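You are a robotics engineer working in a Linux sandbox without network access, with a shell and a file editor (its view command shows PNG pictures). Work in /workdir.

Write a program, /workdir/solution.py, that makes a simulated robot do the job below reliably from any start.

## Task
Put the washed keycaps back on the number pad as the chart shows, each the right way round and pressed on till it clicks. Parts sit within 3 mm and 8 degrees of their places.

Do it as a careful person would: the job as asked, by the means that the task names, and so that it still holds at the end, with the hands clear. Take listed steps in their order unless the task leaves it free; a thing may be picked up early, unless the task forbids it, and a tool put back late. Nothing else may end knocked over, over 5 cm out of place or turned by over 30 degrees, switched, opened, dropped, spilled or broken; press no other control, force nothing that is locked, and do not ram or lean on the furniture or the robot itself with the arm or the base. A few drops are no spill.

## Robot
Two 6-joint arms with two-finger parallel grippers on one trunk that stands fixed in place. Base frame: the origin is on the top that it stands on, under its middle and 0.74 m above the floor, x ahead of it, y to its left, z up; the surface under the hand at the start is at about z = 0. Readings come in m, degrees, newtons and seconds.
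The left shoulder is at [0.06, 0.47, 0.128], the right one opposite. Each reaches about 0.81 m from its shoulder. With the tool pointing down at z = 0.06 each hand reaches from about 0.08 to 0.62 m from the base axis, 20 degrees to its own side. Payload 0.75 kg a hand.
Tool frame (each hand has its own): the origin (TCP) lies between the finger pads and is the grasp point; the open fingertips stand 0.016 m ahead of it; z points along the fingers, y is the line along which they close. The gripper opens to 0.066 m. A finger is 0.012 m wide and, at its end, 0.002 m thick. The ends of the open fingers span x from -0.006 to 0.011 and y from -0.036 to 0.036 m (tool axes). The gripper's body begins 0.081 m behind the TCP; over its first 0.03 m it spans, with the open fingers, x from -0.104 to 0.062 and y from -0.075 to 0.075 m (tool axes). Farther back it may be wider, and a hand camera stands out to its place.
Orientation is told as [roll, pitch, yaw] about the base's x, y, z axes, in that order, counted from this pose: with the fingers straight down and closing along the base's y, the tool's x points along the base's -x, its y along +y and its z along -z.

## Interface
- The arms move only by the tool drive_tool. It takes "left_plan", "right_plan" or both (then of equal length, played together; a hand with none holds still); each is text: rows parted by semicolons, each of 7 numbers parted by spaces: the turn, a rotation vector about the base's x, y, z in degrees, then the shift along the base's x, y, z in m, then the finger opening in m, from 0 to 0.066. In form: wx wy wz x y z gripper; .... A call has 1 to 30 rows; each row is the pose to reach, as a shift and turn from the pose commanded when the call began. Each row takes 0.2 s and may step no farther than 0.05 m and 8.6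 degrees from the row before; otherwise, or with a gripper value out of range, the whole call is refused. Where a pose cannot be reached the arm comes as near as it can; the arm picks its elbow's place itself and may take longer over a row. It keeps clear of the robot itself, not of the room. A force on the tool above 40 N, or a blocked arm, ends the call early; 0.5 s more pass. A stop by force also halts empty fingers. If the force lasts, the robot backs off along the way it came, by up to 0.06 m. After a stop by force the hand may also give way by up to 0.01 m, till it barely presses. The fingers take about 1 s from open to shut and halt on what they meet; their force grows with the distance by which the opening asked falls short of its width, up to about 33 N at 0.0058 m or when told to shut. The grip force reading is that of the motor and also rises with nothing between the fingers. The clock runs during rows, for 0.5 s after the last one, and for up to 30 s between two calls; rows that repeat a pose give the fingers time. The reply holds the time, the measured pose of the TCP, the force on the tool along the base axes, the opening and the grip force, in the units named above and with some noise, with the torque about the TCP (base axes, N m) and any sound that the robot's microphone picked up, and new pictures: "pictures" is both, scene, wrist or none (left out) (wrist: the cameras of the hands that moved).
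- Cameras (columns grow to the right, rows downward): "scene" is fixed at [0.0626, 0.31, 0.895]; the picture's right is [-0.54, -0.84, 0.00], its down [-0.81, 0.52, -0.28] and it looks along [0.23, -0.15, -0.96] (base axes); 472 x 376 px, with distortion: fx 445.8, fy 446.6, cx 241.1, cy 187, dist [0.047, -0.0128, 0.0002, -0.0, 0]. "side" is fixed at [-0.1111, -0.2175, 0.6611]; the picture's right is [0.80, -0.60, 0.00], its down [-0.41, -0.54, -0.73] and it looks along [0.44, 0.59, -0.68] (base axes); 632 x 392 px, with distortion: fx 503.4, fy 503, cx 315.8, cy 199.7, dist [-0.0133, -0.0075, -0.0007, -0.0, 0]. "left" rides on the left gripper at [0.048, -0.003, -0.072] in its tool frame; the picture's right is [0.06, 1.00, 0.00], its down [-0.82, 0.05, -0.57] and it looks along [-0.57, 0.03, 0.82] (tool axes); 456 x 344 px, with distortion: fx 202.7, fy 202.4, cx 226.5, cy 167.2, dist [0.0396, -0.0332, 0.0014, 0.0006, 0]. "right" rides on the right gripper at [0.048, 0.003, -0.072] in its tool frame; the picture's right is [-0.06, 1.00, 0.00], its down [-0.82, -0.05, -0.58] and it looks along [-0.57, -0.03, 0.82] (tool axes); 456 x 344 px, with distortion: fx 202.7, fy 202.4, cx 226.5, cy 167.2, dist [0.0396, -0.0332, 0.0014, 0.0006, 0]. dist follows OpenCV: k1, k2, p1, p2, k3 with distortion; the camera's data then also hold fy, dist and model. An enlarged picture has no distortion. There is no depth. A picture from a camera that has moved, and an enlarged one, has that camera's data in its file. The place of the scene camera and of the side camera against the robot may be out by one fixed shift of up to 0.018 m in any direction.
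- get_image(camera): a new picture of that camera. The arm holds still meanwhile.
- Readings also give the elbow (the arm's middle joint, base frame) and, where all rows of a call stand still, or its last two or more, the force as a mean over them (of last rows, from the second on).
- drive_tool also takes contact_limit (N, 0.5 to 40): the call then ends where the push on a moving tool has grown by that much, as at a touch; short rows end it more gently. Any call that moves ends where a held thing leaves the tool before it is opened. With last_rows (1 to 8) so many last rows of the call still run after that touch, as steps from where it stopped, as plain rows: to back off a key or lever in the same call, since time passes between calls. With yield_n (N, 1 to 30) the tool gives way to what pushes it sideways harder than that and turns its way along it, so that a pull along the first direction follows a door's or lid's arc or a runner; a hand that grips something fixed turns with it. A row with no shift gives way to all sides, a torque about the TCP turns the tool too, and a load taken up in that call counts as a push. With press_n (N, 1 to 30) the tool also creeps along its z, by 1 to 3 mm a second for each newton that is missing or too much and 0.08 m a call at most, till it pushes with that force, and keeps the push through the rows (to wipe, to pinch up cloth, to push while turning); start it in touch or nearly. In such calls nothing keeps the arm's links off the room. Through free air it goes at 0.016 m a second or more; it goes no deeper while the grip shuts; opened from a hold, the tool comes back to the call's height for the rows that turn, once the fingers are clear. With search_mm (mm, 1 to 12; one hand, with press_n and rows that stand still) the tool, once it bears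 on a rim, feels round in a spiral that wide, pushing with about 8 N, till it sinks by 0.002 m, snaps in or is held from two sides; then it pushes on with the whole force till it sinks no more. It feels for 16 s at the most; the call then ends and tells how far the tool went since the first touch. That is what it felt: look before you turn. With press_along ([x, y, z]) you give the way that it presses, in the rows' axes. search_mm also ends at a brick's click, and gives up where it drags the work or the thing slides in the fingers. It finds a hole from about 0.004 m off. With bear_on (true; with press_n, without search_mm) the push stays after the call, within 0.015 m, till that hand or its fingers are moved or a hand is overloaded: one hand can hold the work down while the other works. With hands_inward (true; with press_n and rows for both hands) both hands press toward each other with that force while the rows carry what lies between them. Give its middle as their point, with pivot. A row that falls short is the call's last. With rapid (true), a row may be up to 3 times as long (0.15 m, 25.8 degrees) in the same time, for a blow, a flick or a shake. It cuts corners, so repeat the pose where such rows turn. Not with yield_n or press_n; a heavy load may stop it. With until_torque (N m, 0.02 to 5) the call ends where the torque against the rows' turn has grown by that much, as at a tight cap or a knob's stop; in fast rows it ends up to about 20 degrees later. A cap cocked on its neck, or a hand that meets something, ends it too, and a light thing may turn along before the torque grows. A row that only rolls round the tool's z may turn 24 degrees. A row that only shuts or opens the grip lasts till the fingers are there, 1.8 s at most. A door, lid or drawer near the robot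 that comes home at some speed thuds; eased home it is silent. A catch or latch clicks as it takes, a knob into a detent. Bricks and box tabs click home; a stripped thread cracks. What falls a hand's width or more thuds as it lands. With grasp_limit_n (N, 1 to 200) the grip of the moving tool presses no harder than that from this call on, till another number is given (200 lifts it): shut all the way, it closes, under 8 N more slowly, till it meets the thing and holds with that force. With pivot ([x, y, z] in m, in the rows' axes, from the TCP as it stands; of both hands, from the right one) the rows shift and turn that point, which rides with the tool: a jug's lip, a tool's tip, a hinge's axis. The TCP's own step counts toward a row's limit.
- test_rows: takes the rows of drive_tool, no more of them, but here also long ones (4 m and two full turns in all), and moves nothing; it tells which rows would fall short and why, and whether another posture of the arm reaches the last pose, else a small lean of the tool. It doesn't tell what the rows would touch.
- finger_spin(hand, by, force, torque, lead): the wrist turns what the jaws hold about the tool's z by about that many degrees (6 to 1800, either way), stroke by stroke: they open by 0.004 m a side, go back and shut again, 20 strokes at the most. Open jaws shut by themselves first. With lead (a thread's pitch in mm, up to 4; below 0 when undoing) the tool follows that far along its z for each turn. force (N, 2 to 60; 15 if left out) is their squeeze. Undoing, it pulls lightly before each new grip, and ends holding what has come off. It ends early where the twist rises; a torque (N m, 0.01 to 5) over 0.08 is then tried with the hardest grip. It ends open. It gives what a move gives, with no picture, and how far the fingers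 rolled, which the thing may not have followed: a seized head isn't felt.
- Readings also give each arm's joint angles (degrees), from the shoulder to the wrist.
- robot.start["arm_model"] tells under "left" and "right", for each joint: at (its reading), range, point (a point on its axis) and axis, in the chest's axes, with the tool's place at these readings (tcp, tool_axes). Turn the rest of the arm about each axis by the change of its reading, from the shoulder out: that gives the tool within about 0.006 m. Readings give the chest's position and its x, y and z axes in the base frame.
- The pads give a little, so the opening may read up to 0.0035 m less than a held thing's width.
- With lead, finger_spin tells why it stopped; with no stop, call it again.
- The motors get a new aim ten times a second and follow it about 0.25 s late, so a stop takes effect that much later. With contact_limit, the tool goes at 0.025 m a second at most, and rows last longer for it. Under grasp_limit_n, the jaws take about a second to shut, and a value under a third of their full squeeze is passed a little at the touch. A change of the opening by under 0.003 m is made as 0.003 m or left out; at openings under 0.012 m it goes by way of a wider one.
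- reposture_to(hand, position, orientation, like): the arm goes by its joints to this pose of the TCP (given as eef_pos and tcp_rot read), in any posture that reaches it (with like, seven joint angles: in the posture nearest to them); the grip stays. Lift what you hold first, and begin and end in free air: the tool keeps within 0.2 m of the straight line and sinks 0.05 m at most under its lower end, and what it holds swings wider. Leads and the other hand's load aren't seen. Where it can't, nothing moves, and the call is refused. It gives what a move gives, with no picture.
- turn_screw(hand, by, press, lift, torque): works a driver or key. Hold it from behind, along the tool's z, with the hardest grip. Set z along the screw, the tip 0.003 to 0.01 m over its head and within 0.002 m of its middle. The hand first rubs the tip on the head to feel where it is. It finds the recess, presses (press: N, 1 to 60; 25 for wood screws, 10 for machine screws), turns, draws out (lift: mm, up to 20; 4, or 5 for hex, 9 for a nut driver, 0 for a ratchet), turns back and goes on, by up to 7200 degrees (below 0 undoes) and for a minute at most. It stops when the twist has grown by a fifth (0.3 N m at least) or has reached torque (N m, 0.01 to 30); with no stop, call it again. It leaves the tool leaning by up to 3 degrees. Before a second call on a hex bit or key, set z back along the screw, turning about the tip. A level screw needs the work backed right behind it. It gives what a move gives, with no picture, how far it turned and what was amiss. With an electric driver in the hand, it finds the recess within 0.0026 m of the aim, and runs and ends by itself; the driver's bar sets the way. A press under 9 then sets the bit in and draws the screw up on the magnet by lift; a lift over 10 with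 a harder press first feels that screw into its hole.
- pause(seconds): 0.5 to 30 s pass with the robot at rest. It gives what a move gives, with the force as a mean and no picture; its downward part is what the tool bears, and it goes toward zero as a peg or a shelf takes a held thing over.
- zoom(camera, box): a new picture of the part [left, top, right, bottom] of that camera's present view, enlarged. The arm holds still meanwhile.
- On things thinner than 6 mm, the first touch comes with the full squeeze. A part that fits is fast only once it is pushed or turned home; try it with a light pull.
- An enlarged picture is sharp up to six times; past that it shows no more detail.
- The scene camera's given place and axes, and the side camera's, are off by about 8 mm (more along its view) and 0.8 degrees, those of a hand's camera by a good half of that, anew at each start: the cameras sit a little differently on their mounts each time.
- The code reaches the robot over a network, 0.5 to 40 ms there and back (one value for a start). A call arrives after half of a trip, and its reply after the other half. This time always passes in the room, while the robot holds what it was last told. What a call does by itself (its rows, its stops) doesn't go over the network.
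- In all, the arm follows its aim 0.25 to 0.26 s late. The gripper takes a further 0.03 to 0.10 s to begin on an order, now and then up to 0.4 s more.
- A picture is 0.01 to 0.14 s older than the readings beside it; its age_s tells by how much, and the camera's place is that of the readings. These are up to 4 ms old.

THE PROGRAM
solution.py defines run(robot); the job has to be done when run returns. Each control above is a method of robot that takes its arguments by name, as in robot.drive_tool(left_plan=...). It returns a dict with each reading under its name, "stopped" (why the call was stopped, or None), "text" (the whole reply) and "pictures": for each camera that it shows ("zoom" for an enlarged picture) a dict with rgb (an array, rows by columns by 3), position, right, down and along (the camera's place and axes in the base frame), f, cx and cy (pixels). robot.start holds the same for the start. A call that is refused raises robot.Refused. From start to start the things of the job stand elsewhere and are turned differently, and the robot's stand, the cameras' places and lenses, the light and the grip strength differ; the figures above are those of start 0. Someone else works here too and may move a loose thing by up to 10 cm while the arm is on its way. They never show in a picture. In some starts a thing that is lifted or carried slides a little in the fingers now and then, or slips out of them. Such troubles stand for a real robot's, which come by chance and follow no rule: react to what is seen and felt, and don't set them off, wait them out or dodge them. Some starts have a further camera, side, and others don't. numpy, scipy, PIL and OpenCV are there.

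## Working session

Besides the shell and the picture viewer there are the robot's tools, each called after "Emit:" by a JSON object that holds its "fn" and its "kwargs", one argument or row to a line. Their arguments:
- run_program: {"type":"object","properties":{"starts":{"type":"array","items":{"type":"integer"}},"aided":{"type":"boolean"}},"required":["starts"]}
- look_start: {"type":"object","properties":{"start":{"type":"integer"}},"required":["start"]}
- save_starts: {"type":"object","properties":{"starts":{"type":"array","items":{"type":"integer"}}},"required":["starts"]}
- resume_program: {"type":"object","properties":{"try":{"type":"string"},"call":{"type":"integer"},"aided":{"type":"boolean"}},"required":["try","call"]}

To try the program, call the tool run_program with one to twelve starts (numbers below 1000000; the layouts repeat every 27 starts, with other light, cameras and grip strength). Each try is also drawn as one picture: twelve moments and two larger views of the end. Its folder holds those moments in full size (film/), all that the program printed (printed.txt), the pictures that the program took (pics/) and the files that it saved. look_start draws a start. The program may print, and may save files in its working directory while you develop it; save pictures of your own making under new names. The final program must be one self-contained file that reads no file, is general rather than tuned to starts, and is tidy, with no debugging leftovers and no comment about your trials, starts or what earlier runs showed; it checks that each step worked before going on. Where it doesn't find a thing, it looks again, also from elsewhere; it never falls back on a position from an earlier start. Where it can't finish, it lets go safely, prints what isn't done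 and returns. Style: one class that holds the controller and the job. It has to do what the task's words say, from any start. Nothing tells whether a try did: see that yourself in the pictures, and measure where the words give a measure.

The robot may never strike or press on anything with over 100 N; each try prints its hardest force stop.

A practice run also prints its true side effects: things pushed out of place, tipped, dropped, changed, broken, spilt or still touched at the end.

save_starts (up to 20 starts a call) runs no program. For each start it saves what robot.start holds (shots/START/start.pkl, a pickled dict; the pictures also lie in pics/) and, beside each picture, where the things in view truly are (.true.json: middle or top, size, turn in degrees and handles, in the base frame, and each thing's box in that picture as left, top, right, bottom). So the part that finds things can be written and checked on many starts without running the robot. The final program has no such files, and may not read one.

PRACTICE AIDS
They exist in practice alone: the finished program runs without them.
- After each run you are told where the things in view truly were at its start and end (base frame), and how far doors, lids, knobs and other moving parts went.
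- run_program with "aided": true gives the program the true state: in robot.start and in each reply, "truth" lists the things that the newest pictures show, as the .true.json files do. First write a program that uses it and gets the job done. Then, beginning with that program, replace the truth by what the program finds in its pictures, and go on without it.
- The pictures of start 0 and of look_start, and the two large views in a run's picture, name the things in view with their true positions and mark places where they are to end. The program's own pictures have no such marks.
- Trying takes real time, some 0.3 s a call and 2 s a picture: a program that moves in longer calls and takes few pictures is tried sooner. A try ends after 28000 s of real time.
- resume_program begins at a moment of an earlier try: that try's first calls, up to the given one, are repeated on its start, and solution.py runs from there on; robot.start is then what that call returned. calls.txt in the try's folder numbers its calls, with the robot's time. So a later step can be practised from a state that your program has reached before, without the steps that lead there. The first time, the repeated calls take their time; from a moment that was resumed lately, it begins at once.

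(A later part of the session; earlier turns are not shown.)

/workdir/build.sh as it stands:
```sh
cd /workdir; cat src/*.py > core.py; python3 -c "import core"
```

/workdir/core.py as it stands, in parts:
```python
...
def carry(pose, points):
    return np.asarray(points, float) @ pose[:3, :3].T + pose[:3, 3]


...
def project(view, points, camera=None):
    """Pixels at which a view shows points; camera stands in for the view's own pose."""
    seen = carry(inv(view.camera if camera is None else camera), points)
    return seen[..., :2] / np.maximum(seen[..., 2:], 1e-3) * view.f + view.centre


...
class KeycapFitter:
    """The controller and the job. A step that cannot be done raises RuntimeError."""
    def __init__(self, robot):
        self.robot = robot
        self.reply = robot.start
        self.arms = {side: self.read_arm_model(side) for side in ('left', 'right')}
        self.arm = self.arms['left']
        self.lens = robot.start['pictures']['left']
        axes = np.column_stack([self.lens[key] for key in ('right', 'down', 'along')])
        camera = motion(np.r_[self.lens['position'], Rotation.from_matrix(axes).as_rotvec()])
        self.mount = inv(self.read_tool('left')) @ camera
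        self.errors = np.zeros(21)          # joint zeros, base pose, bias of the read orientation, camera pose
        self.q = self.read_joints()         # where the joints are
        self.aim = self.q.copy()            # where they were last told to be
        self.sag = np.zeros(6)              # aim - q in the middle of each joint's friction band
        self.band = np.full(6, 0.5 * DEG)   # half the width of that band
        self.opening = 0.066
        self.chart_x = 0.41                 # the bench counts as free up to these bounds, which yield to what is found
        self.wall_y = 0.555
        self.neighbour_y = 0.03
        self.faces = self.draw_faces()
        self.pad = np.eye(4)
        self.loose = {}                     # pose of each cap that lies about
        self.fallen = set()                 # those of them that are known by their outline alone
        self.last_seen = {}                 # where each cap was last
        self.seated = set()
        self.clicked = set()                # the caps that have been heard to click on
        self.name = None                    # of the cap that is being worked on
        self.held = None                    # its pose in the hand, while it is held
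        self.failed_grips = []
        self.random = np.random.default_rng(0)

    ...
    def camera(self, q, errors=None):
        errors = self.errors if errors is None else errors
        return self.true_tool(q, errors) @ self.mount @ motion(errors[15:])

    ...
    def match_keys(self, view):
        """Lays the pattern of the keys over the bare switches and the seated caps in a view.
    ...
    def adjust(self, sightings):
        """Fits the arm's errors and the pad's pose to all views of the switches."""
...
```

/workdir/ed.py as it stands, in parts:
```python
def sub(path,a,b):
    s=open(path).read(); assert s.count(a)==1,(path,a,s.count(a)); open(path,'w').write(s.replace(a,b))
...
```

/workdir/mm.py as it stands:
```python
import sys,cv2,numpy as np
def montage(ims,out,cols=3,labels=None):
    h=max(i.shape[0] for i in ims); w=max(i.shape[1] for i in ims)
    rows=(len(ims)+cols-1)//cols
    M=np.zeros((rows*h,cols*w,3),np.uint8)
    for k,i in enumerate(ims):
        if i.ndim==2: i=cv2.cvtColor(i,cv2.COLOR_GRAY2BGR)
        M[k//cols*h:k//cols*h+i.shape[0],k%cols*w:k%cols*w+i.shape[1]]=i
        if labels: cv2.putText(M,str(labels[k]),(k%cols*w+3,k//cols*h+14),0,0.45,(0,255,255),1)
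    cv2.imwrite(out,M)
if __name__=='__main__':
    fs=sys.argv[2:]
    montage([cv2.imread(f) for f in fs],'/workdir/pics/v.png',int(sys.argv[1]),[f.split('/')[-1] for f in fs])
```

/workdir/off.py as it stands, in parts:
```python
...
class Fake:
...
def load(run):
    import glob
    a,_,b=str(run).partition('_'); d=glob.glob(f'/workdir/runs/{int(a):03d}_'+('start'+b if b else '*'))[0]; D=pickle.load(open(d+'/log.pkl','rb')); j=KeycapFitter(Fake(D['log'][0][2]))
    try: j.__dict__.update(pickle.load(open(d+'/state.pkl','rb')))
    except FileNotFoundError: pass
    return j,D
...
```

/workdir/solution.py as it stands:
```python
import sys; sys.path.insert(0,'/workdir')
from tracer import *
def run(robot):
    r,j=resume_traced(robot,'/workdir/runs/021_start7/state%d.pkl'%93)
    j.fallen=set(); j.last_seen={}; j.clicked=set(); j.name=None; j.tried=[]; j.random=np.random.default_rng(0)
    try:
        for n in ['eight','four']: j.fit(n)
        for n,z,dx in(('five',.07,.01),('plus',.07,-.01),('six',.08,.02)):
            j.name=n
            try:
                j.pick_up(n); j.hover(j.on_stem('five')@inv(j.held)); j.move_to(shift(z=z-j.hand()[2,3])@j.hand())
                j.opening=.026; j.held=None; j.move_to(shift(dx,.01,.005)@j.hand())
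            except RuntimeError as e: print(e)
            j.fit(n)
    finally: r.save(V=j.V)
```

```bash
cd /workdir && cat src/50* src/99*
```

```text
    # ------------------------------------------------------------------ picking up

    def on_stem(self, name, height=RIM_Z):
        return self.pad @ shift(*SITES[name]) @ shift(z=height)

    @staticmethod
    def backed_off(hand, height=None):
        """The hand drawn back along its fingers to a height, or else till the camera has a view of the place."""
        height = height or max(TRAVEL_Z, hand[2, 3] + 45 * MM)
        return hand @ shift(z=(height - hand[2, 3]) / hand[2, 2])

    @staticmethod
    def width_across(name, grip):
        """Width of a cap's foot along the line on which the fingers close."""
        return CAP_WIDTH + EXTRA[name][np.abs(grip[:2, 1]).argmax()]

    def finger_room(self, name, hand, opening):
        """Least distance of the fingers from the table, the pad, its switches and the other caps."""
        fingers = carry(hand, [[x * (FINGER_END / 2 + 0.2 * back), y * (opening / 2 + 1.3 * MM + 0.15 * back), -back]
                               for x in (-1, 0, 1) for y in (-1, 1) for back in np.array([0, 5, 12, 25]) * MM])
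        switches = [box_distance(fingers, self.on_stem(key, STEM_Z - 1.5 * MM), 6 * MM) for key in CHART]
        return min(self.room_at(name, fingers), *switches, fingers[:, 2].min() + 1 * MM)

    def beside_neighbour(self, name, grip):
        """Whether a finger that holds a cap so comes between it and a seated one."""
        return self.finger_room(name, self.on_stem(name, SEAT_Z) @ grip, self.width_across(name, grip)) < 1.5 * MM

    def would_wedge(self, name):
        grip = inv(self.held)
        return FINGER_END / 2 * abs(grip[2, 0]) - grip[2, 3] > WEDGE_DEPTH and self.beside_neighbour(name, grip)

    def awkwardness(self, hand):
        """How ill a pose of the hand and the way down to it suit the arm: 0 at best, infinite if they are not possible."""
        postures = [self.joints_for(pose) for pose in (hand, self.backed_off(hand))]
        if any(q is None for q in postures):
            return np.inf
        room = min(map(self.clearance, postures))
        stretch = max(0, 50 * DEG - postures[0][2]) / (8 * DEG)
        return max(0, 15 * MM - room) / (3 * MM) + stretch if room > -3 * MM else np.inf

    def hands_round(self, name, depth):
        """Poses of the hand with two opposite walls of a loose cap between the fingers' lowest corners."""
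        middle = self.loose[name] @ MIDDLE
        for side, lean in itertools.product(np.arange(0, 360, 90) * DEG, np.arange(-40, 41, 10) * DEG):
            x, y, z = (middle @ turn(z=side))[:3, 1]
            corner = FINGER_END / 2 * np.sin(lean)
            if abs(z) < 0.72:
                across = shift(*middle[:3, 3]) @ turn(z=np.arctan2(-x, y)) @ turn(x=np.clip(z, -25 * DEG, 25 * DEG))
                yield across @ shift(-corner, 0, abs(corner) + CAP_HEIGHT / 2 - depth) @ turn(y=lean) @ DOWN

    def grips(self, name):
        """The ways to take a cap, the best first: the hand's pose in the cap's frame, and the fingers' opening."""
        cap, fallen, rated = self.loose[name], name in self.fallen, []
        for extra in (0, 4 * MM) if fallen else (0,):
            for hand in self.hands_round(name, GRIP_DEPTH + extra):
                grip, cost = inv(cap) @ hand, self.awkwardness(hand)
                if cost == np.inf:
                    continue
                cost += tilt_of(grip @ DOWN) / (10 * DEG) + abs(self.joints_for(hand)[5] - self.q[5]) / 5
                cost += 1.5 * sum(norm(difference(hand, tried) * [10, 10, 10, 1, 1, 1]) < 0.2 for tried in self.tried)
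                if fallen:
                    cost += tilt_of(grip @ DOWN) / (10 * DEG) + 10 * abs(hand[2, 1]) + 20 * abs(grip[2, 1]) - 400 * extra
                else:
                    cost += min(self.awkwardness(self.on_stem(name) @ grip), 10) + self.beside_neighbour(name, grip)
                width = self.width_across(name, grip)
                for play in (8 * MM, 3 * MM) if tilt_of(cap) > 15 * DEG or extra else (8 * MM, 3 * MM, -1 * MM):
                    tight = max(0, 3 * MM - self.finger_room(name, hand, width + play))
                    rated.append((cost + width / PITCH + (1.5 * tight - 0.4 * play) / MM, grip, width + play))
        return [entry[1:] for entry in sorted(rated, key=lambda entry: entry[0])]

    def hover(self, hand):
        """Goes to stand over a pose of the hand, if the arm can get there and go on down to it."""
        above, below = self.joints_for(self.backed_off(hand)), self.joints_for(hand @ shift(z=3 * MM))
        return above is not None and below is not None and self.travel(above, [below])

    def check_place(self, name, span):
        """Looks at a loose cap from where the hand is: it must lie about as it was last seen."""
        before = self.loose.pop(name)
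        view = self.snap(before[:3, 3], span)
        if name in self.fallen:
            shifts = np.array(list(itertools.product(range(-6, 7, 2), range(-6, 7, 2), [0]))) * MM
            fits = self.fit_outlines([view], name, shifts, [before @ MIDDLE], LEVEL)
            self.loose.update({name: pose for score, pose in fits[:1] if score > 0.5})
        else:
            self.note_caps(view)
        moved = difference(self.loose[name], before) if name in self.loose else np.ones(6)
        if norm(moved[:3]) > 8 * MM or norm(moved[3:]) > 10 * DEG:
            raise RuntimeError('it is no longer where it was seen')

    def pick_up(self, name):
        for grip, opening in self.grips(name):
            self.opening = opening
            if self.hover(self.loose[name] @ grip):
                break
        else:
            raise RuntimeError('the arm cannot get at it')
        self.tried.append(self.loose[name] @ grip)
        self.check_place(name, 0.07)
        self.move_to(shift(z=(20 if name in self.fallen else 12) * MM) @ self.loose[name] @ grip)
        self.check_place(name, 0.05)
        if norm(self.descend(self.loose[name] @ grip)) > 4 * MM:
            raise RuntimeError('the hand does not get down to it')
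        self.set_opening(self.width_across(name, grip) - SQUEEZE)
        self.held = inv(self.hand()) @ self.loose[name]
        self.held[1, 3] = 0
        if not self.gripping() or name not in self.fallen and self.would_wedge(name):
            self.let_go(opening)
            raise RuntimeError('the fingers did not get a good hold of it')
        del self.loose[name]
        self.clicked.discard(name)
        self.rise()

    def descend(self, goal):
        """Lowers the hand to a pose right under it, and returns by how much it is missed."""
        miss = (self.hand() - goal)[:3, 3]
        for _ in range(3):
            if miss[2] > 5 * MM:
                miss = self.lower(goal, 3.5 * MM if norm(miss[:2]) < 2.5 * MM else miss[2] - 2 * MM, 0.8)
        for _ in range(4):
            if miss[2] > 0.9 * MM and self.push() < 15:
                miss = self.lower(goal, 0.3 * MM)
        return miss

    def gripping(self):
        """Whether something of a cap's width keeps the fingers from closing."""
        return 0.5 * MM < self.reply['left_gripper_width'] - self.opening < SQUEEZE + 1.5 * MM

    def check_grip(self):
        if not self.gripping():
            raise RuntimeError('it slipped out of the fingers')

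    def measure_held(self, name):
        """Sees how the cap sits in the fingers. A legend tells little about tilt, so it must show one plainly."""
        self.check_grip()
        expected = self.hand() @ self.held
        view = self.snap(expected[:3, 3], 0.028 + EXTRA[name].max())
        poses = [self.read_caps(view, expected, [name], free).get(name) for free in (PARALLEL, ANY_WAY)]
        scores = [0 if pose is None else self.likeness(view, name, pose) for pose in poses]
        if not any(scores):
            raise RuntimeError('it is not seen in the fingers')
        self.held = inv(self.hand()) @ poses[int(scores[1] > scores[0] + 0.02)]

    def let_go(self, opening):
        self.held = None
        self.set_opening(opening)

    def rise(self):
        """Lifts the hand clear: straight up at first, then back along its fingers."""
        hand = self.hand()
        if hand[2, 3] < TRAVEL_Z - 6 * MM:
            lifted = shift(z=12 * MM) @ hand
            poses = [lifted, self.backed_off(lifted, max(TRAVEL_Z, lifted[2, 3]))]
            path = [self.solve(self.hand, pose, self.q) for pose in poses]
            self.glide([q for q in path if q is not None], 0.02)

    # ------------------------------------------------------------------ putting down

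    def free_places(self):
        """Places on the table where the hand works with ease, those with the most room first."""
        def room(place):
            return min(self.room_at(None, [place]), self.chart_x - 0.08 - place[0], place[1] - self.neighbour_y - 0.06)

        places = [self.arm.points[1] * [1, 1, 0] + reach * np.array([np.cos(angle), -np.sin(angle), 0])
                  for reach in np.arange(0.26, 0.41, 0.02) for angle in np.arange(11, 84, 4) * DEG]
        return sorted(places, key=room, reverse=True)

    def put_down(self, name):
        """Stands the held cap on a free place, as nearly upright as the hand can lean."""
        rated, places = [], self.free_places()[:18:3]
        for place, yaw, lean in itertools.product(places, np.arange(0, 360, 30) * DEG, np.arange(-50, 51, 10) * DEG):
            hand = turn(z=yaw) @ turn(y=lean) @ DOWN
            cap = hand @ self.held
            lowest = min(carry(cap, CORNERS[name])[:, 2].min(), -FINGER_END / 2 * abs(np.sin(lean)) - 1 * MM)
            hand[:3, 3] = place - [*(cap @ MIDDLE)[:2, 3], lowest - 0.7 * MM]
            crowded = max(0, 25 * MM + EXTRA[name].max() / 2 - self.room_at(name, [place]))
            rated.append((tilt_of(cap) / (5 * DEG) + abs(lean) / (20 * DEG) + crowded / (2 * MM), hand))
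        best = min(cost for cost, _ in rated)
        rated = [(cost + self.awkwardness(hand), hand) for cost, hand in rated if cost < best + 5]
        for cost, goal in sorted(rated, key=lambda entry: entry[0]):
            if cost < np.inf and self.hover(goal):
                self.move_to(shift(z=12 * MM) @ goal)
                self.descend(goal)
                cap = self.hand() @ self.held
                self.let_go(self.opening + SQUEEZE + 8 * MM)
                self.last_seen[name] = cap[:3, 3] * [1, 1, 0]
                return self.rise()
        raise RuntimeError('there is no place to put it down')

    # ------------------------------------------------------------------ seating

    def bring_to_stem(self, name):
        """Carries the held cap to just over its stem, with an eye on the keys round it."""
        for _ in range(3):
            self.check_grip()
            before = self.on_stem(name)
            if not self.hover(before @ inv(self.held)):
                raise RuntimeError('it cannot be set on as it is held')
            self.check_grip()
            found = self.track_pad(self.snap(carry(self.pad, SITES[name] * 0.7 + [0, 0, SEAT_Z]), 0.075))
            if found and norm(difference(self.on_stem(name), before)[:3]) < 8 * MM:
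                break
            self.look_at_pad()
        else:
            raise RuntimeError('its switch is not made out')
        for _ in range(3):
            self.move_to(self.on_stem(name, RIM_Z + 15 * MM) @ inv(self.held))
            self.measure_held(name)
            miss = difference(self.on_stem(name), self.hand() @ self.held)
            if norm(miss[:2]) < 4 * MM and norm(miss[3:]) < 3 * DEG:
                break

    def push(self):
        return self.reply['left_ft_force'][2]

    def slip_on(self, name):
        """Lowers the held cap between its neighbours till the stem is in its socket, and tells whether it is."""
        goal = self.on_stem(name) @ inv(self.held)
        miss = (self.hand() - goal)[:3, 3]
        for gap in (11.5, 10.5, 9.5):
            if norm(miss[:2]) > 1.5 * MM:
                miss = self.lower(goal, gap * MM, 0.8)
        self.lower(goal, 6.5 * MM, 0.8)
        free = min(self.push(), 3)
        for gap in (2.8, 1.6, 0.8):
            if self.push() > free + 4.5:
                return False
            if norm(self.lower(goal, gap * MM)[:2]) < 0.9 * MM:
                break
        miss = self.lower(goal, -2.4 * MM, 0.5)
        for _ in range(5):
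            if miss[2] < -1.2 * MM or self.push() > free + 10:
                break
            miss = self.lower(goal, miss[2] + (-1 if self.push() < free + 4 else 0.5) * MM)
        return miss[2] < -1.2 * MM or name in self.clicked

    def press(self, name):
        """Presses straight down, harder and harder till the cap clicks, and eases off again."""
        rest = self.aim
        yielding = -self.jacobian(self.q, carry(self.tool(self.q), TIPS[:3, 3]))[2] / STIFFNESS
        for force in (22, 27, 31, 31):
            if name not in self.clicked:
                self.nudge(yielding * np.clip(force - self.push(), 0, 20), 3)
        self.nudge(rest - self.aim)

    def seen_on_stem(self, name, view):
        """Tells whether a view shows a cap on its own stem, the right way round, and records it if so."""
        top = self.on_stem(name, SEAT_Z + 1 * MM)
        pose = self.read_caps(view, top, [name], PARALLEL).get(name)
        if pose is None or np.any(np.abs(difference(pose, top)) > [5 * MM] * 3 + [8 * DEG] * 3):
            return False
        self.fallen.discard(name)
        if name in self.clicked:
            self.seated.add(name)
        else:
            self.loose[name] = top
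        return True

    def leave_on_stem(self, name):
        """Lifts the fingers off a cap and sees that it stays behind. If they stick, they are rocked free."""
        hand, width = self.hand(), self.width_across(name, inv(self.held))
        self.let_go(max(self.reply['left_gripper_width'] + (1.6 if name in self.clicked else 3.2) * MM, width - 1 * MM))
        for rocking in ((), (8, -8), (12, -12)):
            for lean in rocking:
                self.move_to(shift(z=3 * MM) @ hand @ turn(y=lean * DEG))
            self.move_to(shift(z=14 * MM) @ hand)
            if self.seen_on_stem(name, self.snap(self.on_stem(name)[:3, 3], 0.04 + EXTRA[name].max())):
                return
        raise RuntimeError('it is not seen to stay on its stem')

    def seat(self, name):
        """Sets the held cap on its stem and presses it home."""
        for _ in range(3):
            self.bring_to_stem(name)
            if self.slip_on(name):
                self.opening -= SQUEEZE
                self.press(name)
                return self.leave_on_stem(name)
            self.rise()
        raise RuntimeError('its socket does not find the stem')

    def press_top(self, name):
        """Presses with the fingertips on a cap that stands on its stem. If it will not click, it is to come off again."""
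        hands = [self.loose[name] @ turn(z=yaw * DEG) @ turn(y=lean * DEG) @ DOWN
                 for lean in (0, 15, -15, 30, -30) for yaw in range(0, 360, 45)]
        hands.sort(key=lambda hand: self.awkwardness(hand) + tilt_of(hand @ DOWN) / (10 * DEG))
        self.opening = 5 * MM
        goal = next((hand for hand in hands if self.hover(hand)), None)
        self.fallen.add(name)
        if goal is not None:
            self.move_to(shift(z=12 * MM) @ goal)
            self.descend(goal)
            self.press(name)
            self.rise()
        if name not in self.clicked:
            raise RuntimeError('it does not click on')
        self.set_opening(30 * MM)
        self.seen_on_stem(name, self.snap(self.loose.pop(name)[:3, 3], 0.04 + EXTRA[name].max()))

    def inspect(self):
        """Looks the pad over, from several sides if need be. A cap that is not seen in its place counts as missing."""
        unseen = set(self.seated)
        for side in (0, 1, 1):
            if unseen:
                unseen -= set(self.look_at_pad(side))
        self.seated -= unseen

    # ------------------------------------------------------------------ the job

    def free_hand(self):
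        """Gets the hand empty and clear, however the last step has ended."""
        if self.held is not None and self.name in self.clicked:
            self.leave_on_stem(self.name)
        if self.held is not None and not self.gripping():
            self.let_go(self.reply['left_gripper_width'] + 3.2 * MM)
        self.rise()
        if self.held is not None:
            self.put_down(self.name)

    def advance(self, name):
        """Takes a cap one step nearer to its seat, and tells whether there was such a step to take."""
        self.free_hand()
        self.name = name
        if name in self.seated or not self.find(name):
            return False
        if name in self.fallen:
            self.pick_up(name)
            self.put_down(name)
        elif self.loose[name][2, 3] > STEM_Z:
            self.press_top(name)
        else:
            self.pick_up(name)
            self.seat(name)
        return True

    def fit(self, name):
        for _ in range(12):
            try:
                if not self.advance(name):
                    return
            except (RuntimeError, self.robot.Refused) as trouble:
                print(f'Cap "{name}" needs another try: {trouble}')

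    def survey(self):
        for _ in self.sweep(self.pad[:3, 3]):
            if len(self.loose) == len(CHART):
                break

    def work(self):
        self.park_right_arm()
        self.calibrate()
        self.survey()
        for _ in range(3):
            for name in ORDER:
                self.fit(name)
            self.inspect()
            if len(self.seated) == len(CHART):
                break

    def withdraw(self):
        self.free_hand()
        self.travel(HOME + [45 * DEG, 0, 0, 0, 0, 0])

    def run(self):
        for stage in (self.work, self.withdraw):
            try:
                stage()
            except (RuntimeError, self.robot.Refused) as trouble:
                print(f'The work cannot go on: {trouble}')
        missing = [name for name in CHART if name not in self.seated]
        print('Not pressed on: ' + ', '.join(missing) if missing else 'All caps are pressed on.')


def run(robot):
    KeycapFitter(robot).run()
```

```bash
cd /workdir && cat tracer.py wrap.py tr.sh ed.py
```

```text
from wrap import *
import traceback
class Traced(KeycapFitter):
    V=[]; steps=[]
    def say(s,*a): print('#%d %.0fs'%(len(s.robot.log)-1,s.reply['time']),s.name,*a,file=open('trace.txt','a'))
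    def tr(s):
        t=truth(s).get(s.name); return '' if t is None else 'TRUE %s %d %d'%((np.array(t['centre'])/MM).astype(int),t['yaw'],t['tilt'])
    def snap(s,*a,**k):
        v=super().snap(*a,**k); s.robot.log[-1][2].pop('pictures',None)
        s.V.append((f'#{len(s.robot.log)-1} {s.name} '+sys._getframe(1).f_code.co_name,SimpleNamespace(**{**vars(v),'rgb':v.rgb.astype(np.uint8),'ink':None}))); return v
    def lower(s,goal,gap,*a):
        m=super().lower(goal,gap,*a); s.steps.append('%.1f:(%.1f %.1f %.1f)%.0fN'%(gap/MM,*m/MM,s.push())); return m
    def flush(s): x=list(s.steps); s.steps.clear(); return x
    def pick_up(s,name):
        s.flush(); super().pick_up(name); s.say('picked',*s.flush(),'w',s.reply['left_gripper_width'],'held',*s.grip())
    def grip(s):
        g=inv(s.held); k=round(np.arctan2(-g[0,1],g[1,1])/np.pi*2); return show(turn(z=-k*np.pi/2)@g@DOWN).round(1),k,'d%.1f'%((FINGER_END/2*abs(g[2,0])-g[2,3])/MM)
    def measure_held(s,name): super().measure_held(name); s.say('   held',*s.grip(),'pad',show(s.pad)[[0,1,5]].round(1))
    def slip_on(s,name): s.flush(); r=super().slip_on(name); s.say('   slip',r,*s.flush()); return r
    def nudge(s,*a):
        super().nudge(*a)
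        if sys._getframe(1).f_code.co_name=='press': s.steps.append('%.1f%s'%(s.hand()[2,3]/MM,np.round(s.reply['left_ft_force']).astype(int)))
    def press(s,name): super().press(name); s.say('   press' if s.held is not None else '   TOP',name in s.clicked,*s.flush())
    def seen_on_stem(s,name,view):
        r=super().seen_on_stem(name,view)
        if not r and sys._getframe(1).f_code.co_name!='<genexpr>': s.say('NOT ON STEM',s.tr())
        return r
    def put_down(s,name): s.flush(); h=s.held; super().put_down(name); s.say('PUT',(s.last_seen[name]/MM).round(),'tilt %.0f'%(tilt_of(s.hand()@h)/DEG),*s.flush(),s.tr())
    def fit_outlines(s,views,*a):
        f=super().fit_outlines(views,*a); who=sys._getframe(1).f_code.co_name
        if who!='suspects' or (f and f[0][0]>.75): s.say('OUTLINE',who,len(views),*['%.2f %s t%.0f'%(c,((p@MIDDLE)[:3,3]/MM).round().astype(int),tilt_of(p)/DEG) for c,p in f[:2]])
        return f
    def find(s,name):
        known=name in s.loose
        if not known: s.say('SEARCH from',(s.last_seen.get(name,np.zeros(3))/MM).round(),s.tr())
        r=super().find(name)
        if not known: s.say('FOUND',r,r and (s.loose[name][:3,3]/MM).round(),name in s.fallen,s.tr())
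        return r
    def survey(s): super().survey(); s.say(len(s.loose),'found')
    def advance(s,name):
        if name not in s.seated: s.keep()
        try: return super().advance(name)
        except (RuntimeError,s.robot.Refused) as e: s.say('TROUBLE',str(e)[:70],*s.flush(),s.tr()); raise
    def keep(s): pickle.dump({k:v for k,v in state(s).items() if k not in('faces',)},open(f'state{len(s.robot.log)-1}.pkl','wb'))
def resume_traced(robot,path):
    r,j=resume(robot,path); j.__class__=Traced; return r,j
import sys,time,pickle; sys.path.insert(0,'/workdir')
from core import *
import core
np.set_printoptions(suppress=True,linewidth=200,precision=2)
class Spy:
    def __init__(s,r): s.r=r; s.start=r.start; s.Refused=r.Refused; s.log=[('start',{},r.start)]; s.t={}; s.base=set(r.start)
    def __getattr__(s,n):
        def f(**k):
            t=time.time(); x=getattr(s.r,n)(**k); a=s.t.setdefault(n,[0,0]); a[0]+=1; a[1]+=time.time()-t
            s.log.append((n,k,x))
            ex={a:b for a,b in x.items() if a not in s.base and 'allow' not in a and 'mean' not in a and a!='truth' and b!='snap' and not a.startswith('stop')}
            if n not in('zoom','test_rows') and (ex or x['stopped']): print('   #%d'%(len(s.log)-1),x.get('time'),str(x['stopped'])[:75],str(ex)[:300],file=open('trace.txt','a'))
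            return x
        return f
    def save(s,**k): print(s.t); pickle.dump(dict(log=s.log,**k),open('log.pkl','wb'))
def show(T): d=difference(T,np.eye(4)); return np.r_[d[:3]/MM,d[3:]/DEG]
def state(j): return {k:v for k,v in j.__dict__.items() if k!='robot'}
def truth(j): return {t['name'].replace(' keycap',''):t for t in j.reply.get('truth',[])}
def resume(robot,path):
    r=Spy(robot); j=KeycapFitter.__new__(KeycapFitter); j.__dict__.update(pickle.load(open(path,'rb'))); j.robot=r
    j.faces=j.draw_faces(); r.base|=set(j.reply)
    return r,j
sed 's/TROUBLE.*\(RuntimeError\|Refused\)/TROUBLE/; s/array//g; s/  */ /g; s/; the commanded pose.*//' /workdir/runs/$1/trace.txt
def sub(path,a,b):
    s=open(path).read(); assert s.count(a)==1,(path,a,s.count(a)); open(path,'w').write(s.replace(a,b))
def cut(path,start,end,new):
    s=open(path).read(); i=s.index(start); j=s.index(end,i) if end else len(s); open(path,'w').write(s[:i]+new+s[j:])
```

```bash
cd /workdir && python3 - <<'E'
from ed import *
sub('src/10_geom.py',"        self.failed_grips = []\n","        self.tried = []                     # poses of the hand in which it has gone for a cap\n")
E
sh build.sh && grep -n "self\.[a-z_]* " core.py | grep -o "self\.[a-z_]*" | sort | uniq -c | sort -rn | head -40; python3 -m pyflakes core.py 2>&1 | head; nproc; cp core.py solution.py
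```

```text
      9 self.q
      9 self.pad
      8 self.sag
      8 self.held
      7 self.opening
      7 self.chart_x
      6 self.seated
      6 self.loose
      6 self.errors
      6 self.aim
      5 self.reply
      4 self.wall_y
      4 self.neighbour_y
      3 self.robot
      3 self.name
      3 self.fallen
      3 self.clicked
      2 self.true_tool
      2 self.mount
      2 self.let_go
      2 self.hand
      2 self.gripping
      2 self.band
      2 self.arms
      1 self.would_wedge
      1 self.tried
      1 self.suspects
      1 self.send
      1 self.room_at
      1 self.read_tool
      1 self.read_joints
      1 self.read_caps
      1 self.read_arm_model
      1 self.random
      1 self.plan_text
      1 self.nudge
      1 self.move_to
      1 self.lens
      1 self.last_seen
      1 self.jacobian
python3.13: No module named pyflakes
2
```

Emit:
{"fn": "run_program", "kwargs": {
  "starts": [10,11]
}}

```text
start 10: the program ran to its end; ended at 62 s after 48 calls; force stops 0; side effects: none; picture: runs/036_start10/film.png
truly, at the start (base frame, m): number pad middle [0.305, 0.2, 0.011], turned -90.0 degrees; num keycap middle [0.345, 0.458, 0.006], turned -82.0 degrees; slash keycap middle [0.427, 0.258, 0.006], turned 22.0 degrees; star keycap middle [0.384, -0.016, 0.006], turned -65.0 degrees; minus keycap middle [0.214, 0.183, 0.006], turned -68.0 degrees; seven keycap middle [0.16, 0.17, 0.006], turned -106.0 degrees; eight keycap middle [0.332, 0.36, 0.006], turned -145.0 degrees; nine keycap middle [0.293, 0.31, 0.006], turned 17.0 degrees; plus keycap middle [0.406, 0.135, 0.006], turned 126.0 degrees; four keycap middle [0.444, 0.41, 0.006], turned 123.0 degrees; five keycap middle [0.411, 0.187, 0.006], turned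 -54.0 degrees; six keycap middle [0.21, 0.138, 0.006], turned -42.0 degrees; one keycap middle [0.478, 0.319, 0.006], turned -168.0 degrees; two keycap middle [0.205, 0.015, 0.006], turned 131.0 degrees; three keycap middle [0.307, 0.078, 0.006], turned -17.0 degrees; enter keycap middle [0.358, 0.311, 0.006], turned 93.0 degrees
truly, at the end (base frame, m): number pad middle [0.295, 0.228, 0.011], turned -90.0 degrees; num keycap middle [0.345, 0.458, 0.006], turned -82.0 degrees; slash keycap middle [0.427, 0.258, 0.006], turned 22.0 degrees; star keycap middle [0.384, -0.016, 0.006], turned -65.0 degrees; minus keycap middle [0.214, 0.183, 0.006], turned -68.0 degrees; seven keycap middle [0.16, 0.17, 0.006], turned -106.0 degrees; eight keycap middle [0.332, 0.36, 0.006], turned -145.0 degrees; nine keycap middle [0.293, 0.31, 0.006], turned 17.0 degrees; plus keycap middle [0.406, 0.135, 0.006], turned 126.0 degrees; four keycap middle [0.444, 0.41, 0.006], turned 123.0 degrees; five keycap middle [0.411, 0.187, 0.006], turned -54.0 degrees; six keycap middle [0.21, 0.138, 0.006], turned -42.0 degrees; one keycap middle [0.478, 0.319, 0.006], turned -168.0 degrees; two keycap middle [0.205, 0.015, 0.006], turned 131.0 degrees; three keycap middle [0.307, 0.078, 0.006], turned -17.0 degrees; enter keycap middle [0.358, 0.311, 0.006], turned 93.0 degrees
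The work cannot go on: the arm could not be calibrated on the pad
Not pressed on: num, slash, star, minus, seven, eight, nine, plus, four, five, six, one, two, three, enter, zero, dot

start 11: the program ran to its end; ended at 681 s after 576 calls; force stops 0; side effects: none; picture: runs/036_start11/film.png
truly, at the start (base frame, m): number pad middle [0.255, 0.15, 0.011], turned -90.0 degrees; num keycap middle [0.085, 0.328, 0.006], turned -129.0 degrees; slash keycap middle [0.245, 0.236, 0.006], turned -102.0 degrees; star keycap middle [0.357, -0.062, 0.006], turned -20.0 degrees; minus keycap middle [0.085, 0.143, 0.006], turned -144.0 degrees; seven keycap middle [0.076, 0.049, 0.006], turned -175.0 degrees; eight keycap middle [0.268, 0.335, 0.006], turned -74.0 degrees; nine keycap middle [0.137, 0.282, 0.006], turned -121.0 degrees; plus keycap middle [0.378, 0.14, 0.006], turned 165.0 degrees; four keycap middle [0.334, 0.373, 0.006], turned -11.0 degrees; five keycap middle [0.38, 0.082, 0.006], turned -177.0 degrees; six keycap middle [0.178, 0.058, 0.006], turned -71.0 degrees; one keycap middle [0.303, 0.236, 0.006], turned 19.0 degrees; two keycap middle [0.134, -0.028, 0.006], turned -107.0 degrees; three keycap middle [0.315, 0.076, 0.006], turned -20.0 degrees; enter keycap middle [0.337, 0.29, 0.006], turned 113.0 degrees
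truly, at the end (base frame, m): number pad middle [0.252, 0.158, 0.011], turned -92.0 degrees; num keycap middle [0.285, 0.186, 0.029], turned -92.0 degrees; slash keycap middle [0.284, 0.167, 0.029], turned -93.0 degrees; star keycap middle [0.283, 0.148, 0.029], turned -92.0 degrees; minus keycap middle [0.283, 0.129, 0.029], turned -91.0 degrees; seven keycap middle [0.266, 0.186, 0.029], turned -93.0 degrees; eight keycap middle [0.265, 0.167, 0.029], turned -92.0 degrees; nine keycap middle [0.264, 0.148, 0.029], turned -91.0 degrees; plus keycap middle [0.254, 0.13, 0.029], turned -92.0 degrees; four keycap middle [0.247, 0.187, 0.029], turned -92.0 degrees; five keycap middle [0.246, 0.168, 0.029], turned -92.0 degrees; six keycap middle [0.245, 0.149, 0.029], turned -92.0 degrees; one keycap middle [0.228, 0.188, 0.029], turned -92.0 degrees; two keycap middle [0.227, 0.169, 0.029], turned -91.0 degrees; three keycap middle [0.226, 0.15, 0.029], turned -92.0 degrees; enter keycap middle [0.216, 0.131, 0.029], turned -92.0 degrees
Cap "star" needs another try: the fingers did not get a good hold of it
Cap "two" needs another try: the fingers did not get a good hold of it
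All caps are pressed on.
```

View /workdir/runs/036_start10/film.png

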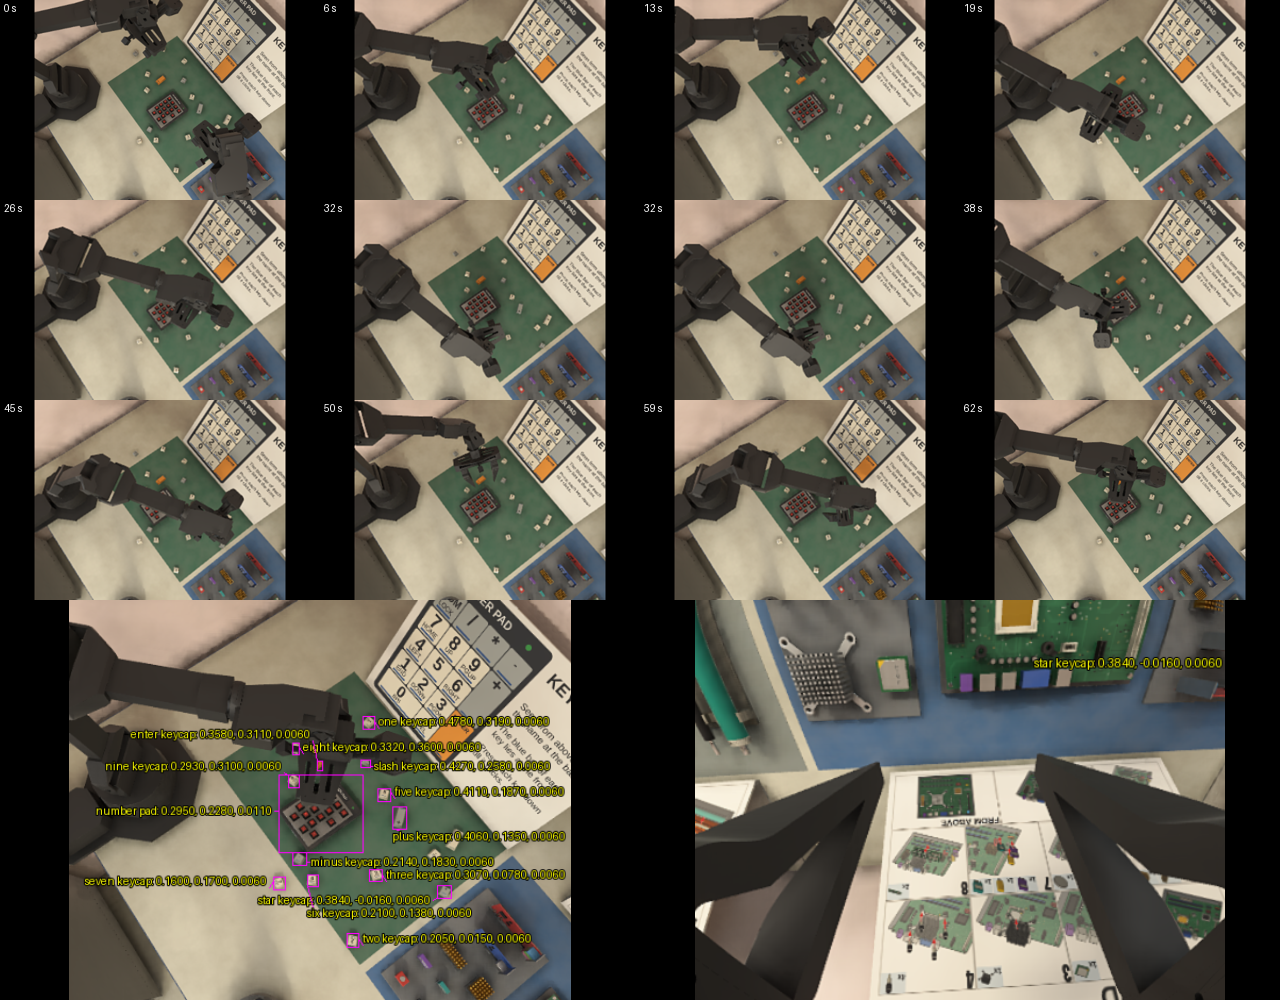

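View /workdir/runs/036_start11/film.png

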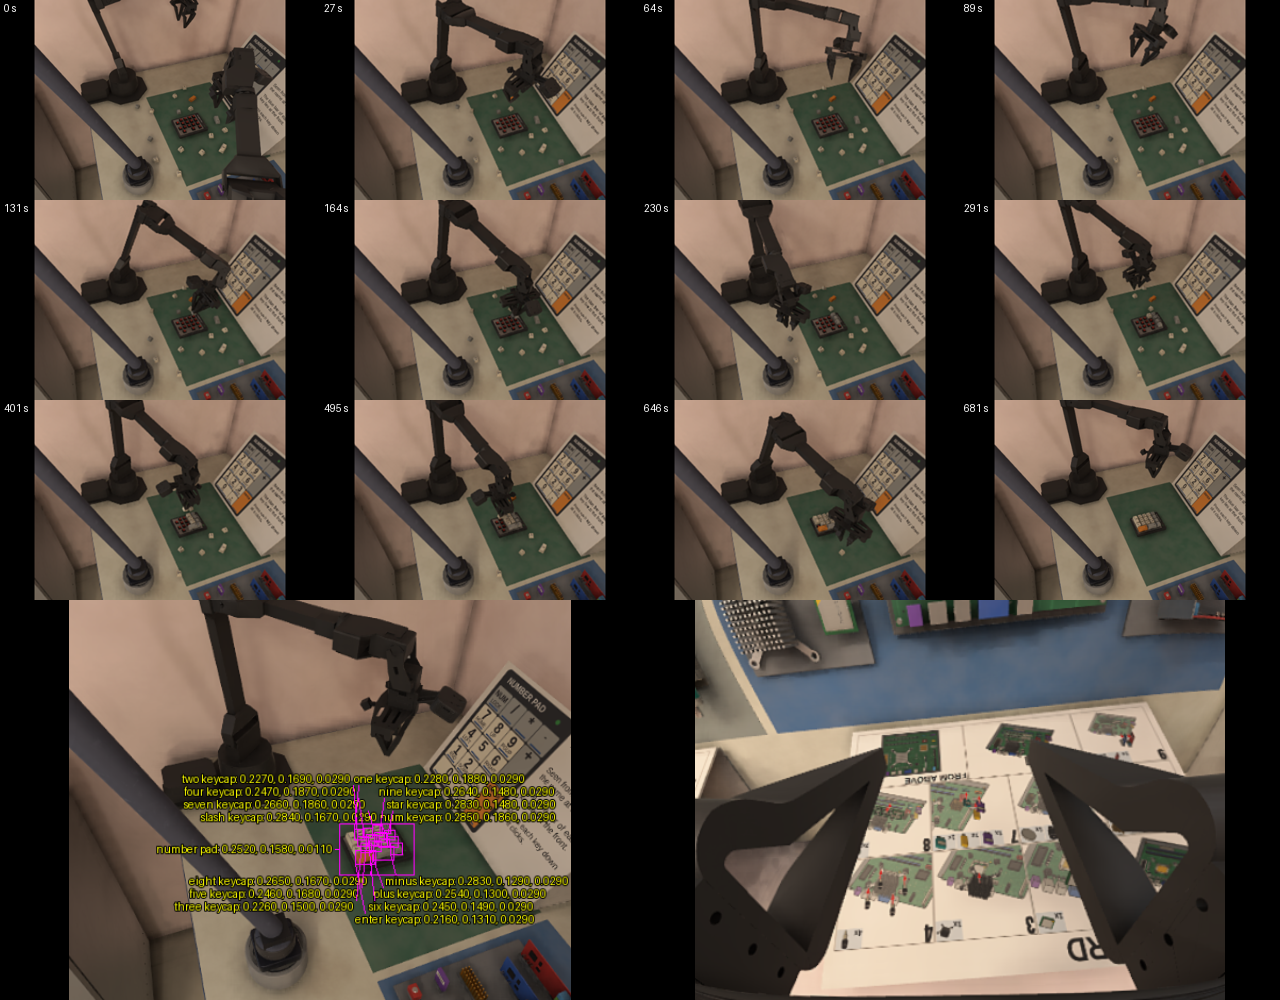

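```bash
cd /workdir; cut -c1-110 runs/036_start10/calls.txt; ls runs/036_start10/pics | head -50
```

```text
1 4.3 s drive_tool
2 4.4 s test_rows
3 6.5 s drive_tool
4 6.5 s zoom
5 6.5 s test_rows
6 10.3 s drive_tool
7 10.3 s zoom
8 10.3 s test_rows
9 13.4 s drive_tool
10 16.4 s drive_tool
11 16.4 s zoom
12 16.4 s test_rows
13 19.3 s drive_tool
14 19.3 s zoom
15 21.2 s drive_tool
16 24.0 s drive_tool
17 24.0 s test_rows
18 26.1 s drive_tool
19 26.2 s zoom
20 26.3 s test_rows
21 28.4 s drive_tool
22 28.4 s zoom
23 28.6 s test_rows
24 31.5 s drive_tool
25 31.5 s zoom
26 31.9 s test_rows
27 34.8 s drive_tool
28 34.8 s zoom
29 35.2 s test_rows
30 37.7 s drive_tool
31 37.7 s zoom
32 38.1 s test_rows
33 41.3 s drive_tool
34 41.3 s zoom
35 41.3 s test_rows
36 44.8 s drive_tool
37 44.9 s zoom
38 44.9 s test_rows
39 49.6 s drive_tool
40 49.6 s zoom
41 50.1 s test_rows
42 53.2 s drive_tool
43 53.3 s zoom
44 53.8 s test_rows
45 58.7 s drive_tool
46 58.8 s zoom
47 59.4 s test_rows
48 61.9 s drive_tool
000_left.json
000_left.png
000_right.json
000_right.png
000_scene.json
000_scene.png
000_side.json
000_side.png
005_zoom.json
005_zoom.png
008_zoom.json
008_zoom.png
013_zoom.json
013_zoom.png
017_zoom.json
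017_zoom.png
023_zoom.json
023_zoom.png
026_zoom.json
026_zoom.png
030_zoom.json
030_zoom.png
033_zoom.json
033_zoom.png
037_zoom.json
037_zoom.png
040_zoom.json
040_zoom.png
044_zoom.json
044_zoom.png
047_zoom.json
047_zoom.png
051_zoom.json
051_zoom.png
055_zoom.json
055_zoom.png
```

```bash
cd /workdir && cat off.py; ls runs/*/log.pkl; ls runs/036_start10; cat runs/036_start10/pics/026_zoom.json | head -50; python3 -c "
import pickle
D=pickle.load(open('runs/021_start7/log.pkl','rb')); print(D.keys(), [v[0] for v in D['V'][:25]])"
```

```text
from wrap import *
from mm import montage
class Fake:
    class Refused(Exception): pass
    def __init__(s,st): s.start=st
def load(run):
    import glob
    a,_,b=str(run).partition('_'); d=glob.glob(f'/workdir/runs/{int(a):03d}_'+('start'+b if b else '*'))[0]; D=pickle.load(open(d+'/log.pkl','rb')); j=KeycapFitter(Fake(D['log'][0][2]))
    try: j.__dict__.update(pickle.load(open(d+'/state.pkl','rb')))
    except FileNotFoundError: pass
    return j,D
def bgr(a): return np.clip(a,0,255).astype(np.uint8)[:,:,::-1].copy()
def at(run,call):
    """controller state nearest before a call, with joints as at that call"""
    import glob,re
    a,_,b=str(run).partition('_'); d=glob.glob(f'/workdir/runs/{int(a):03d}_'+('start'+b if b else '*'))[0]
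    if at.d!=d: at.D=None; at.D=pickle.load(open(d+'/log.pkl','rb')); at.d=d
    D=at.D
    n=max(k for k in (int(re.findall(r'state(\d+)',f)[0]) for f in glob.glob(d+'/state*.pkl')) if k<=call)
    j=KeycapFitter.__new__(KeycapFitter); j.__dict__.update(pickle.load(open(f'{d}/state{n}.pkl','rb'))); j.faces=j.draw_faces()
    j.reply=[x for n_,k,x in D['log'][:call+1] if 'left_eef_pos' in x][-1]; j.q=j.read_joints(); j.robot=Fake(None)
    return j,D
at.d=None
def view(D,call):
    v=[v for l,v in D['V'] if l.startswith(f'#{call} ')][0]; v=SimpleNamespace(**vars(v)); v.rgb=v.rgb.astype(np.float32); return KeycapFitter.develop(v)
runs/003_start1/log.pkl
runs/004_start1/log.pkl
runs/005_start1/log.pkl
runs/006_start1/log.pkl
runs/007_start1/log.pkl
runs/008_start1/log.pkl
runs/008_start2/log.pkl
runs/008_start3/log.pkl
runs/009_start1/log.pkl
runs/010_start1/log.pkl
runs/011_start1/log.pkl
runs/012_start1/log.pkl
runs/013_start1/log.pkl
runs/014_start1/log.pkl
runs/015_start0/log.pkl
runs/015_start1/log.pkl
runs/015_start2/log.pkl
runs/015_start3/log.pkl
runs/016_start1/log.pkl
runs/017_start1/log.pkl
runs/018_start1/log.pkl
runs/019_start1/log.pkl
runs/020_start0/log.pkl
runs/020_start1/log.pkl
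runs/020_start2/log.pkl
runs/020_start3/log.pkl
runs/021_start4/log.pkl
runs/021_start5/log.pkl
runs/021_start6/log.pkl
runs/021_start7/log.pkl
runs/024_start7/log.pkl
runs/025_start7/log.pkl
runs/026_start7/log.pkl
runs/030_start7/log.pkl
runs/031_start7/log.pkl
runs/034_start8/log.pkl
runs/034_start9/log.pkl
runs/035_start7/log.pkl
calls.txt
film
film.png
pics
printed.txt
solution.py
{"position": [0.2594, 0.2267, 0.2102], "right": [0.7201, 0.6918, -0.0533], "down": [0.5418, -0.5126, 0.6661], "along": [0.4335, -0.5085, -0.744], "f": 547.0, "cx": 229.5, "cy": 425.0, "age_s": 0.039}dict_keys(['log', 'V']) ['#3  overview', '#6  overview', '#10  overview', '#13  overview', '#18  look_at', '#21  calibrate', '#24  calibrate', '#27  calibrate', '#30  calibrate', '#33  calibrate', '#36  calibrate', '#39  calibrate', '#42  calibrate', '#45  calibrate', '#48  calibrate', '#51  calibrate', '#54  look_at', '#55  survey', '#56  survey', '#57  survey', '#60  look_at', '#61  survey', '#62  survey', '#65  look_at', '#66  survey']
```

```bash
cd /workdir && cat > cal2.py <<'E'
from off import *
import os
if not os.path.exists('cal2.pkl'):
    S={}
    for run in '20_0 20_1 20_2 20_3 21_4 21_5 21_6 21_7'.split():
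        j,D=load(run); i0=[i for i,(l,v) in enumerate(D['V']) if 'calibrate' in l]
        S[run]=(D['log'][0][2],[D['V'][i][1] for i in [i0[0]-1]+i0])
    pickle.dump(S,open('cal2.pkl','wb'))
S=pickle.load(open('cal2.pkl','rb'))
def worst(j,sg):
    return np.array([np.median(np.abs((project(v,carry(j.pad,[SITES[n]+[0,0,SLIDER_Z] for n in f]),j.camera(v.q))-project(v,list(f.values()))).ravel()*200/v.f)) for v,f in sg])
if __name__=='__main__':
  for run,(st,V) in S.items():
    j=KeycapFitter(Fake(st)); sg=[]; w=[]; n=[]; pre=[]
    for v in V:
        v=SimpleNamespace(**vars(v)); v.rgb=v.rgb.astype(np.float32); v.camera=j.camera(v.q)
        pad,f=j.match_keys(v); n.append(len(f))
        if not sg: j.pad=pad
        pre.append(norm((pad-j.pad)[:2,3])/MM)
        if len(f)>=13: sg.append((v,f)); j.adjust(sg); w.append(worst(j,sg).max())
    print(run,n,np.array(w),np.array(pre).round())
    for k in (1,2,len(sg)//2,len(sg)-1):
        out=[]
        for d in ([8,0,0],[0,8,0]):
            j2=KeycapFitter(Fake(st)); j2.pad=j.pad; j2.errors=j.errors
            s2=[(v,{a:b+(i>=k)*np.array(d)*MM for a,b in f.items()}) for i,(v,f) in enumerate(sg)]
            j2.adjust(s2); out.append(worst(j2,s2).max())
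        print('    move at',k,np.array(out))
E
python3 cal2.py
```

```text
20_0 [17, 17, 17, 16, 16, 17, 16, 17, 17, 17, 17, 17] [0.02 0.03 0.04 0.04 0.04 0.04 0.08 0.11 0.12 0.11 0.23 0.24] [0. 0. 0. 0. 0. 0. 0. 0. 0. 0. 0. 0.]
    move at 1 [4.25 4.44]
    move at 2 [5.8  6.06]
    move at 6 [3.   3.17]
    move at 11 [3.72 4.2 ]
20_1 [17, 16, 17, 16, 16, 17, 16, 17, 17, 16, 17, 16, 17] [0.03 0.03 0.03 0.03 0.03 0.03 0.1  0.11 0.12 0.14 0.13 0.2  0.26] [0. 0. 0. 0. 0. 0. 0. 0. 0. 0. 0. 0. 0.]
    move at 1 [4.23 4.24]
    move at 2 [5.7  6.36]
    move at 6 [3.37 2.49]
    move at 12 [5.99 6.06]
20_2 [17, 17, 16, 16, 16, 16, 16, 17, 16, 17, 17, 17, 17, 17, 17] [0.02 0.02 0.03 0.03 0.05 0.05 0.06 0.09 0.1  0.12 0.13 0.16 0.17 0.19 0.18] [0. 0. 7. 0. 0. 0. 0. 0. 0. 0. 0. 0. 0. 0. 0.]
    move at 1 [4.54 4.5 ]
    move at 2 [5.5  5.73]
    move at 7 [3.5  4.07]
    move at 14 [6.24 6.16]
20_3 [17, 17, 17, 16, 16, 16, 16, 17, 16, 17, 17, 17, 17, 17, 17] [0.03 0.02 0.03 0.04 0.04 0.06 0.06 0.07 0.08 0.12 0.19 0.17 0.18 0.18 0.2 ] [0. 0. 0. 0. 0. 0. 0. 0. 0. 0. 0. 0. 0. 0. 0.]
    move at 1 [4.39 4.6 ]
    move at 2 [5.9  5.91]
    move at 7 [3.49 4.62]
    move at 14 [6.53 6.1 ]
21_4 [17, 17, 17, 16, 16, 17, 16, 17, 16, 17, 17, 17, 17] [0.02 0.03 0.03 0.03 0.03 0.04 0.07 0.16 0.14 0.14 0.16 0.17 0.19] [0. 0. 0. 0. 0. 0. 0. 0. 0. 0. 0. 0. 0.]
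    move at 1 [4.23 4.32]
    move at 2 [5.83 5.75]
    move at 6 [2.67 3.01]
    move at 12 [5.58 4.93]
21_5 [17, 17, 17, 16, 16, 17, 16, 17, 16, 17, 17, 17, 17, 17, 17] [0.02 0.03 0.04 0.04 0.05 0.06 0.08 0.2  0.22 0.19 0.2  0.21 0.23 0.22 0.3 ] [0. 0. 4. 0. 0. 0. 0. 0. 0. 0. 0. 0. 0. 0. 0.]
    move at 1 [4.27 4.55]
    move at 2 [5.69 5.93]
    move at 7 [3.33 4.17]
    move at 14 [6.72 7.11]
21_6 [17, 16, 17, 16, 17, 17, 16, 17, 17, 17, 16, 17, 17, 16] [0.03 0.03 0.06 0.06 0.06 0.07 0.08 0.1  0.1  0.12 0.12 0.12 0.12 0.13] [0. 0. 0. 0. 0. 0. 0. 0. 0. 0. 0. 0. 0. 0.]
    move at 1 [4.8  4.46]
    move at 2 [5.37 6.28]
    move at 7 [4.01 3.25]
    move at 13 [6.12 6.23]
21_7 [17, 16, 17, 16, 16, 17, 16, 17, 17, 17, 17, 17] [0.02 0.02 0.05 0.06 0.06 0.05 0.26 0.28 0.27 0.24 0.26 0.27] [0. 0. 0. 4. 0. 0. 0. 0. 0. 0. 0. 0.]
    move at 1 [4.41 4.53]
    move at 2 [6.13 6.05]
    move at 6 [3.22 2.85]
    move at 11 [3.23 3.6 ]
```

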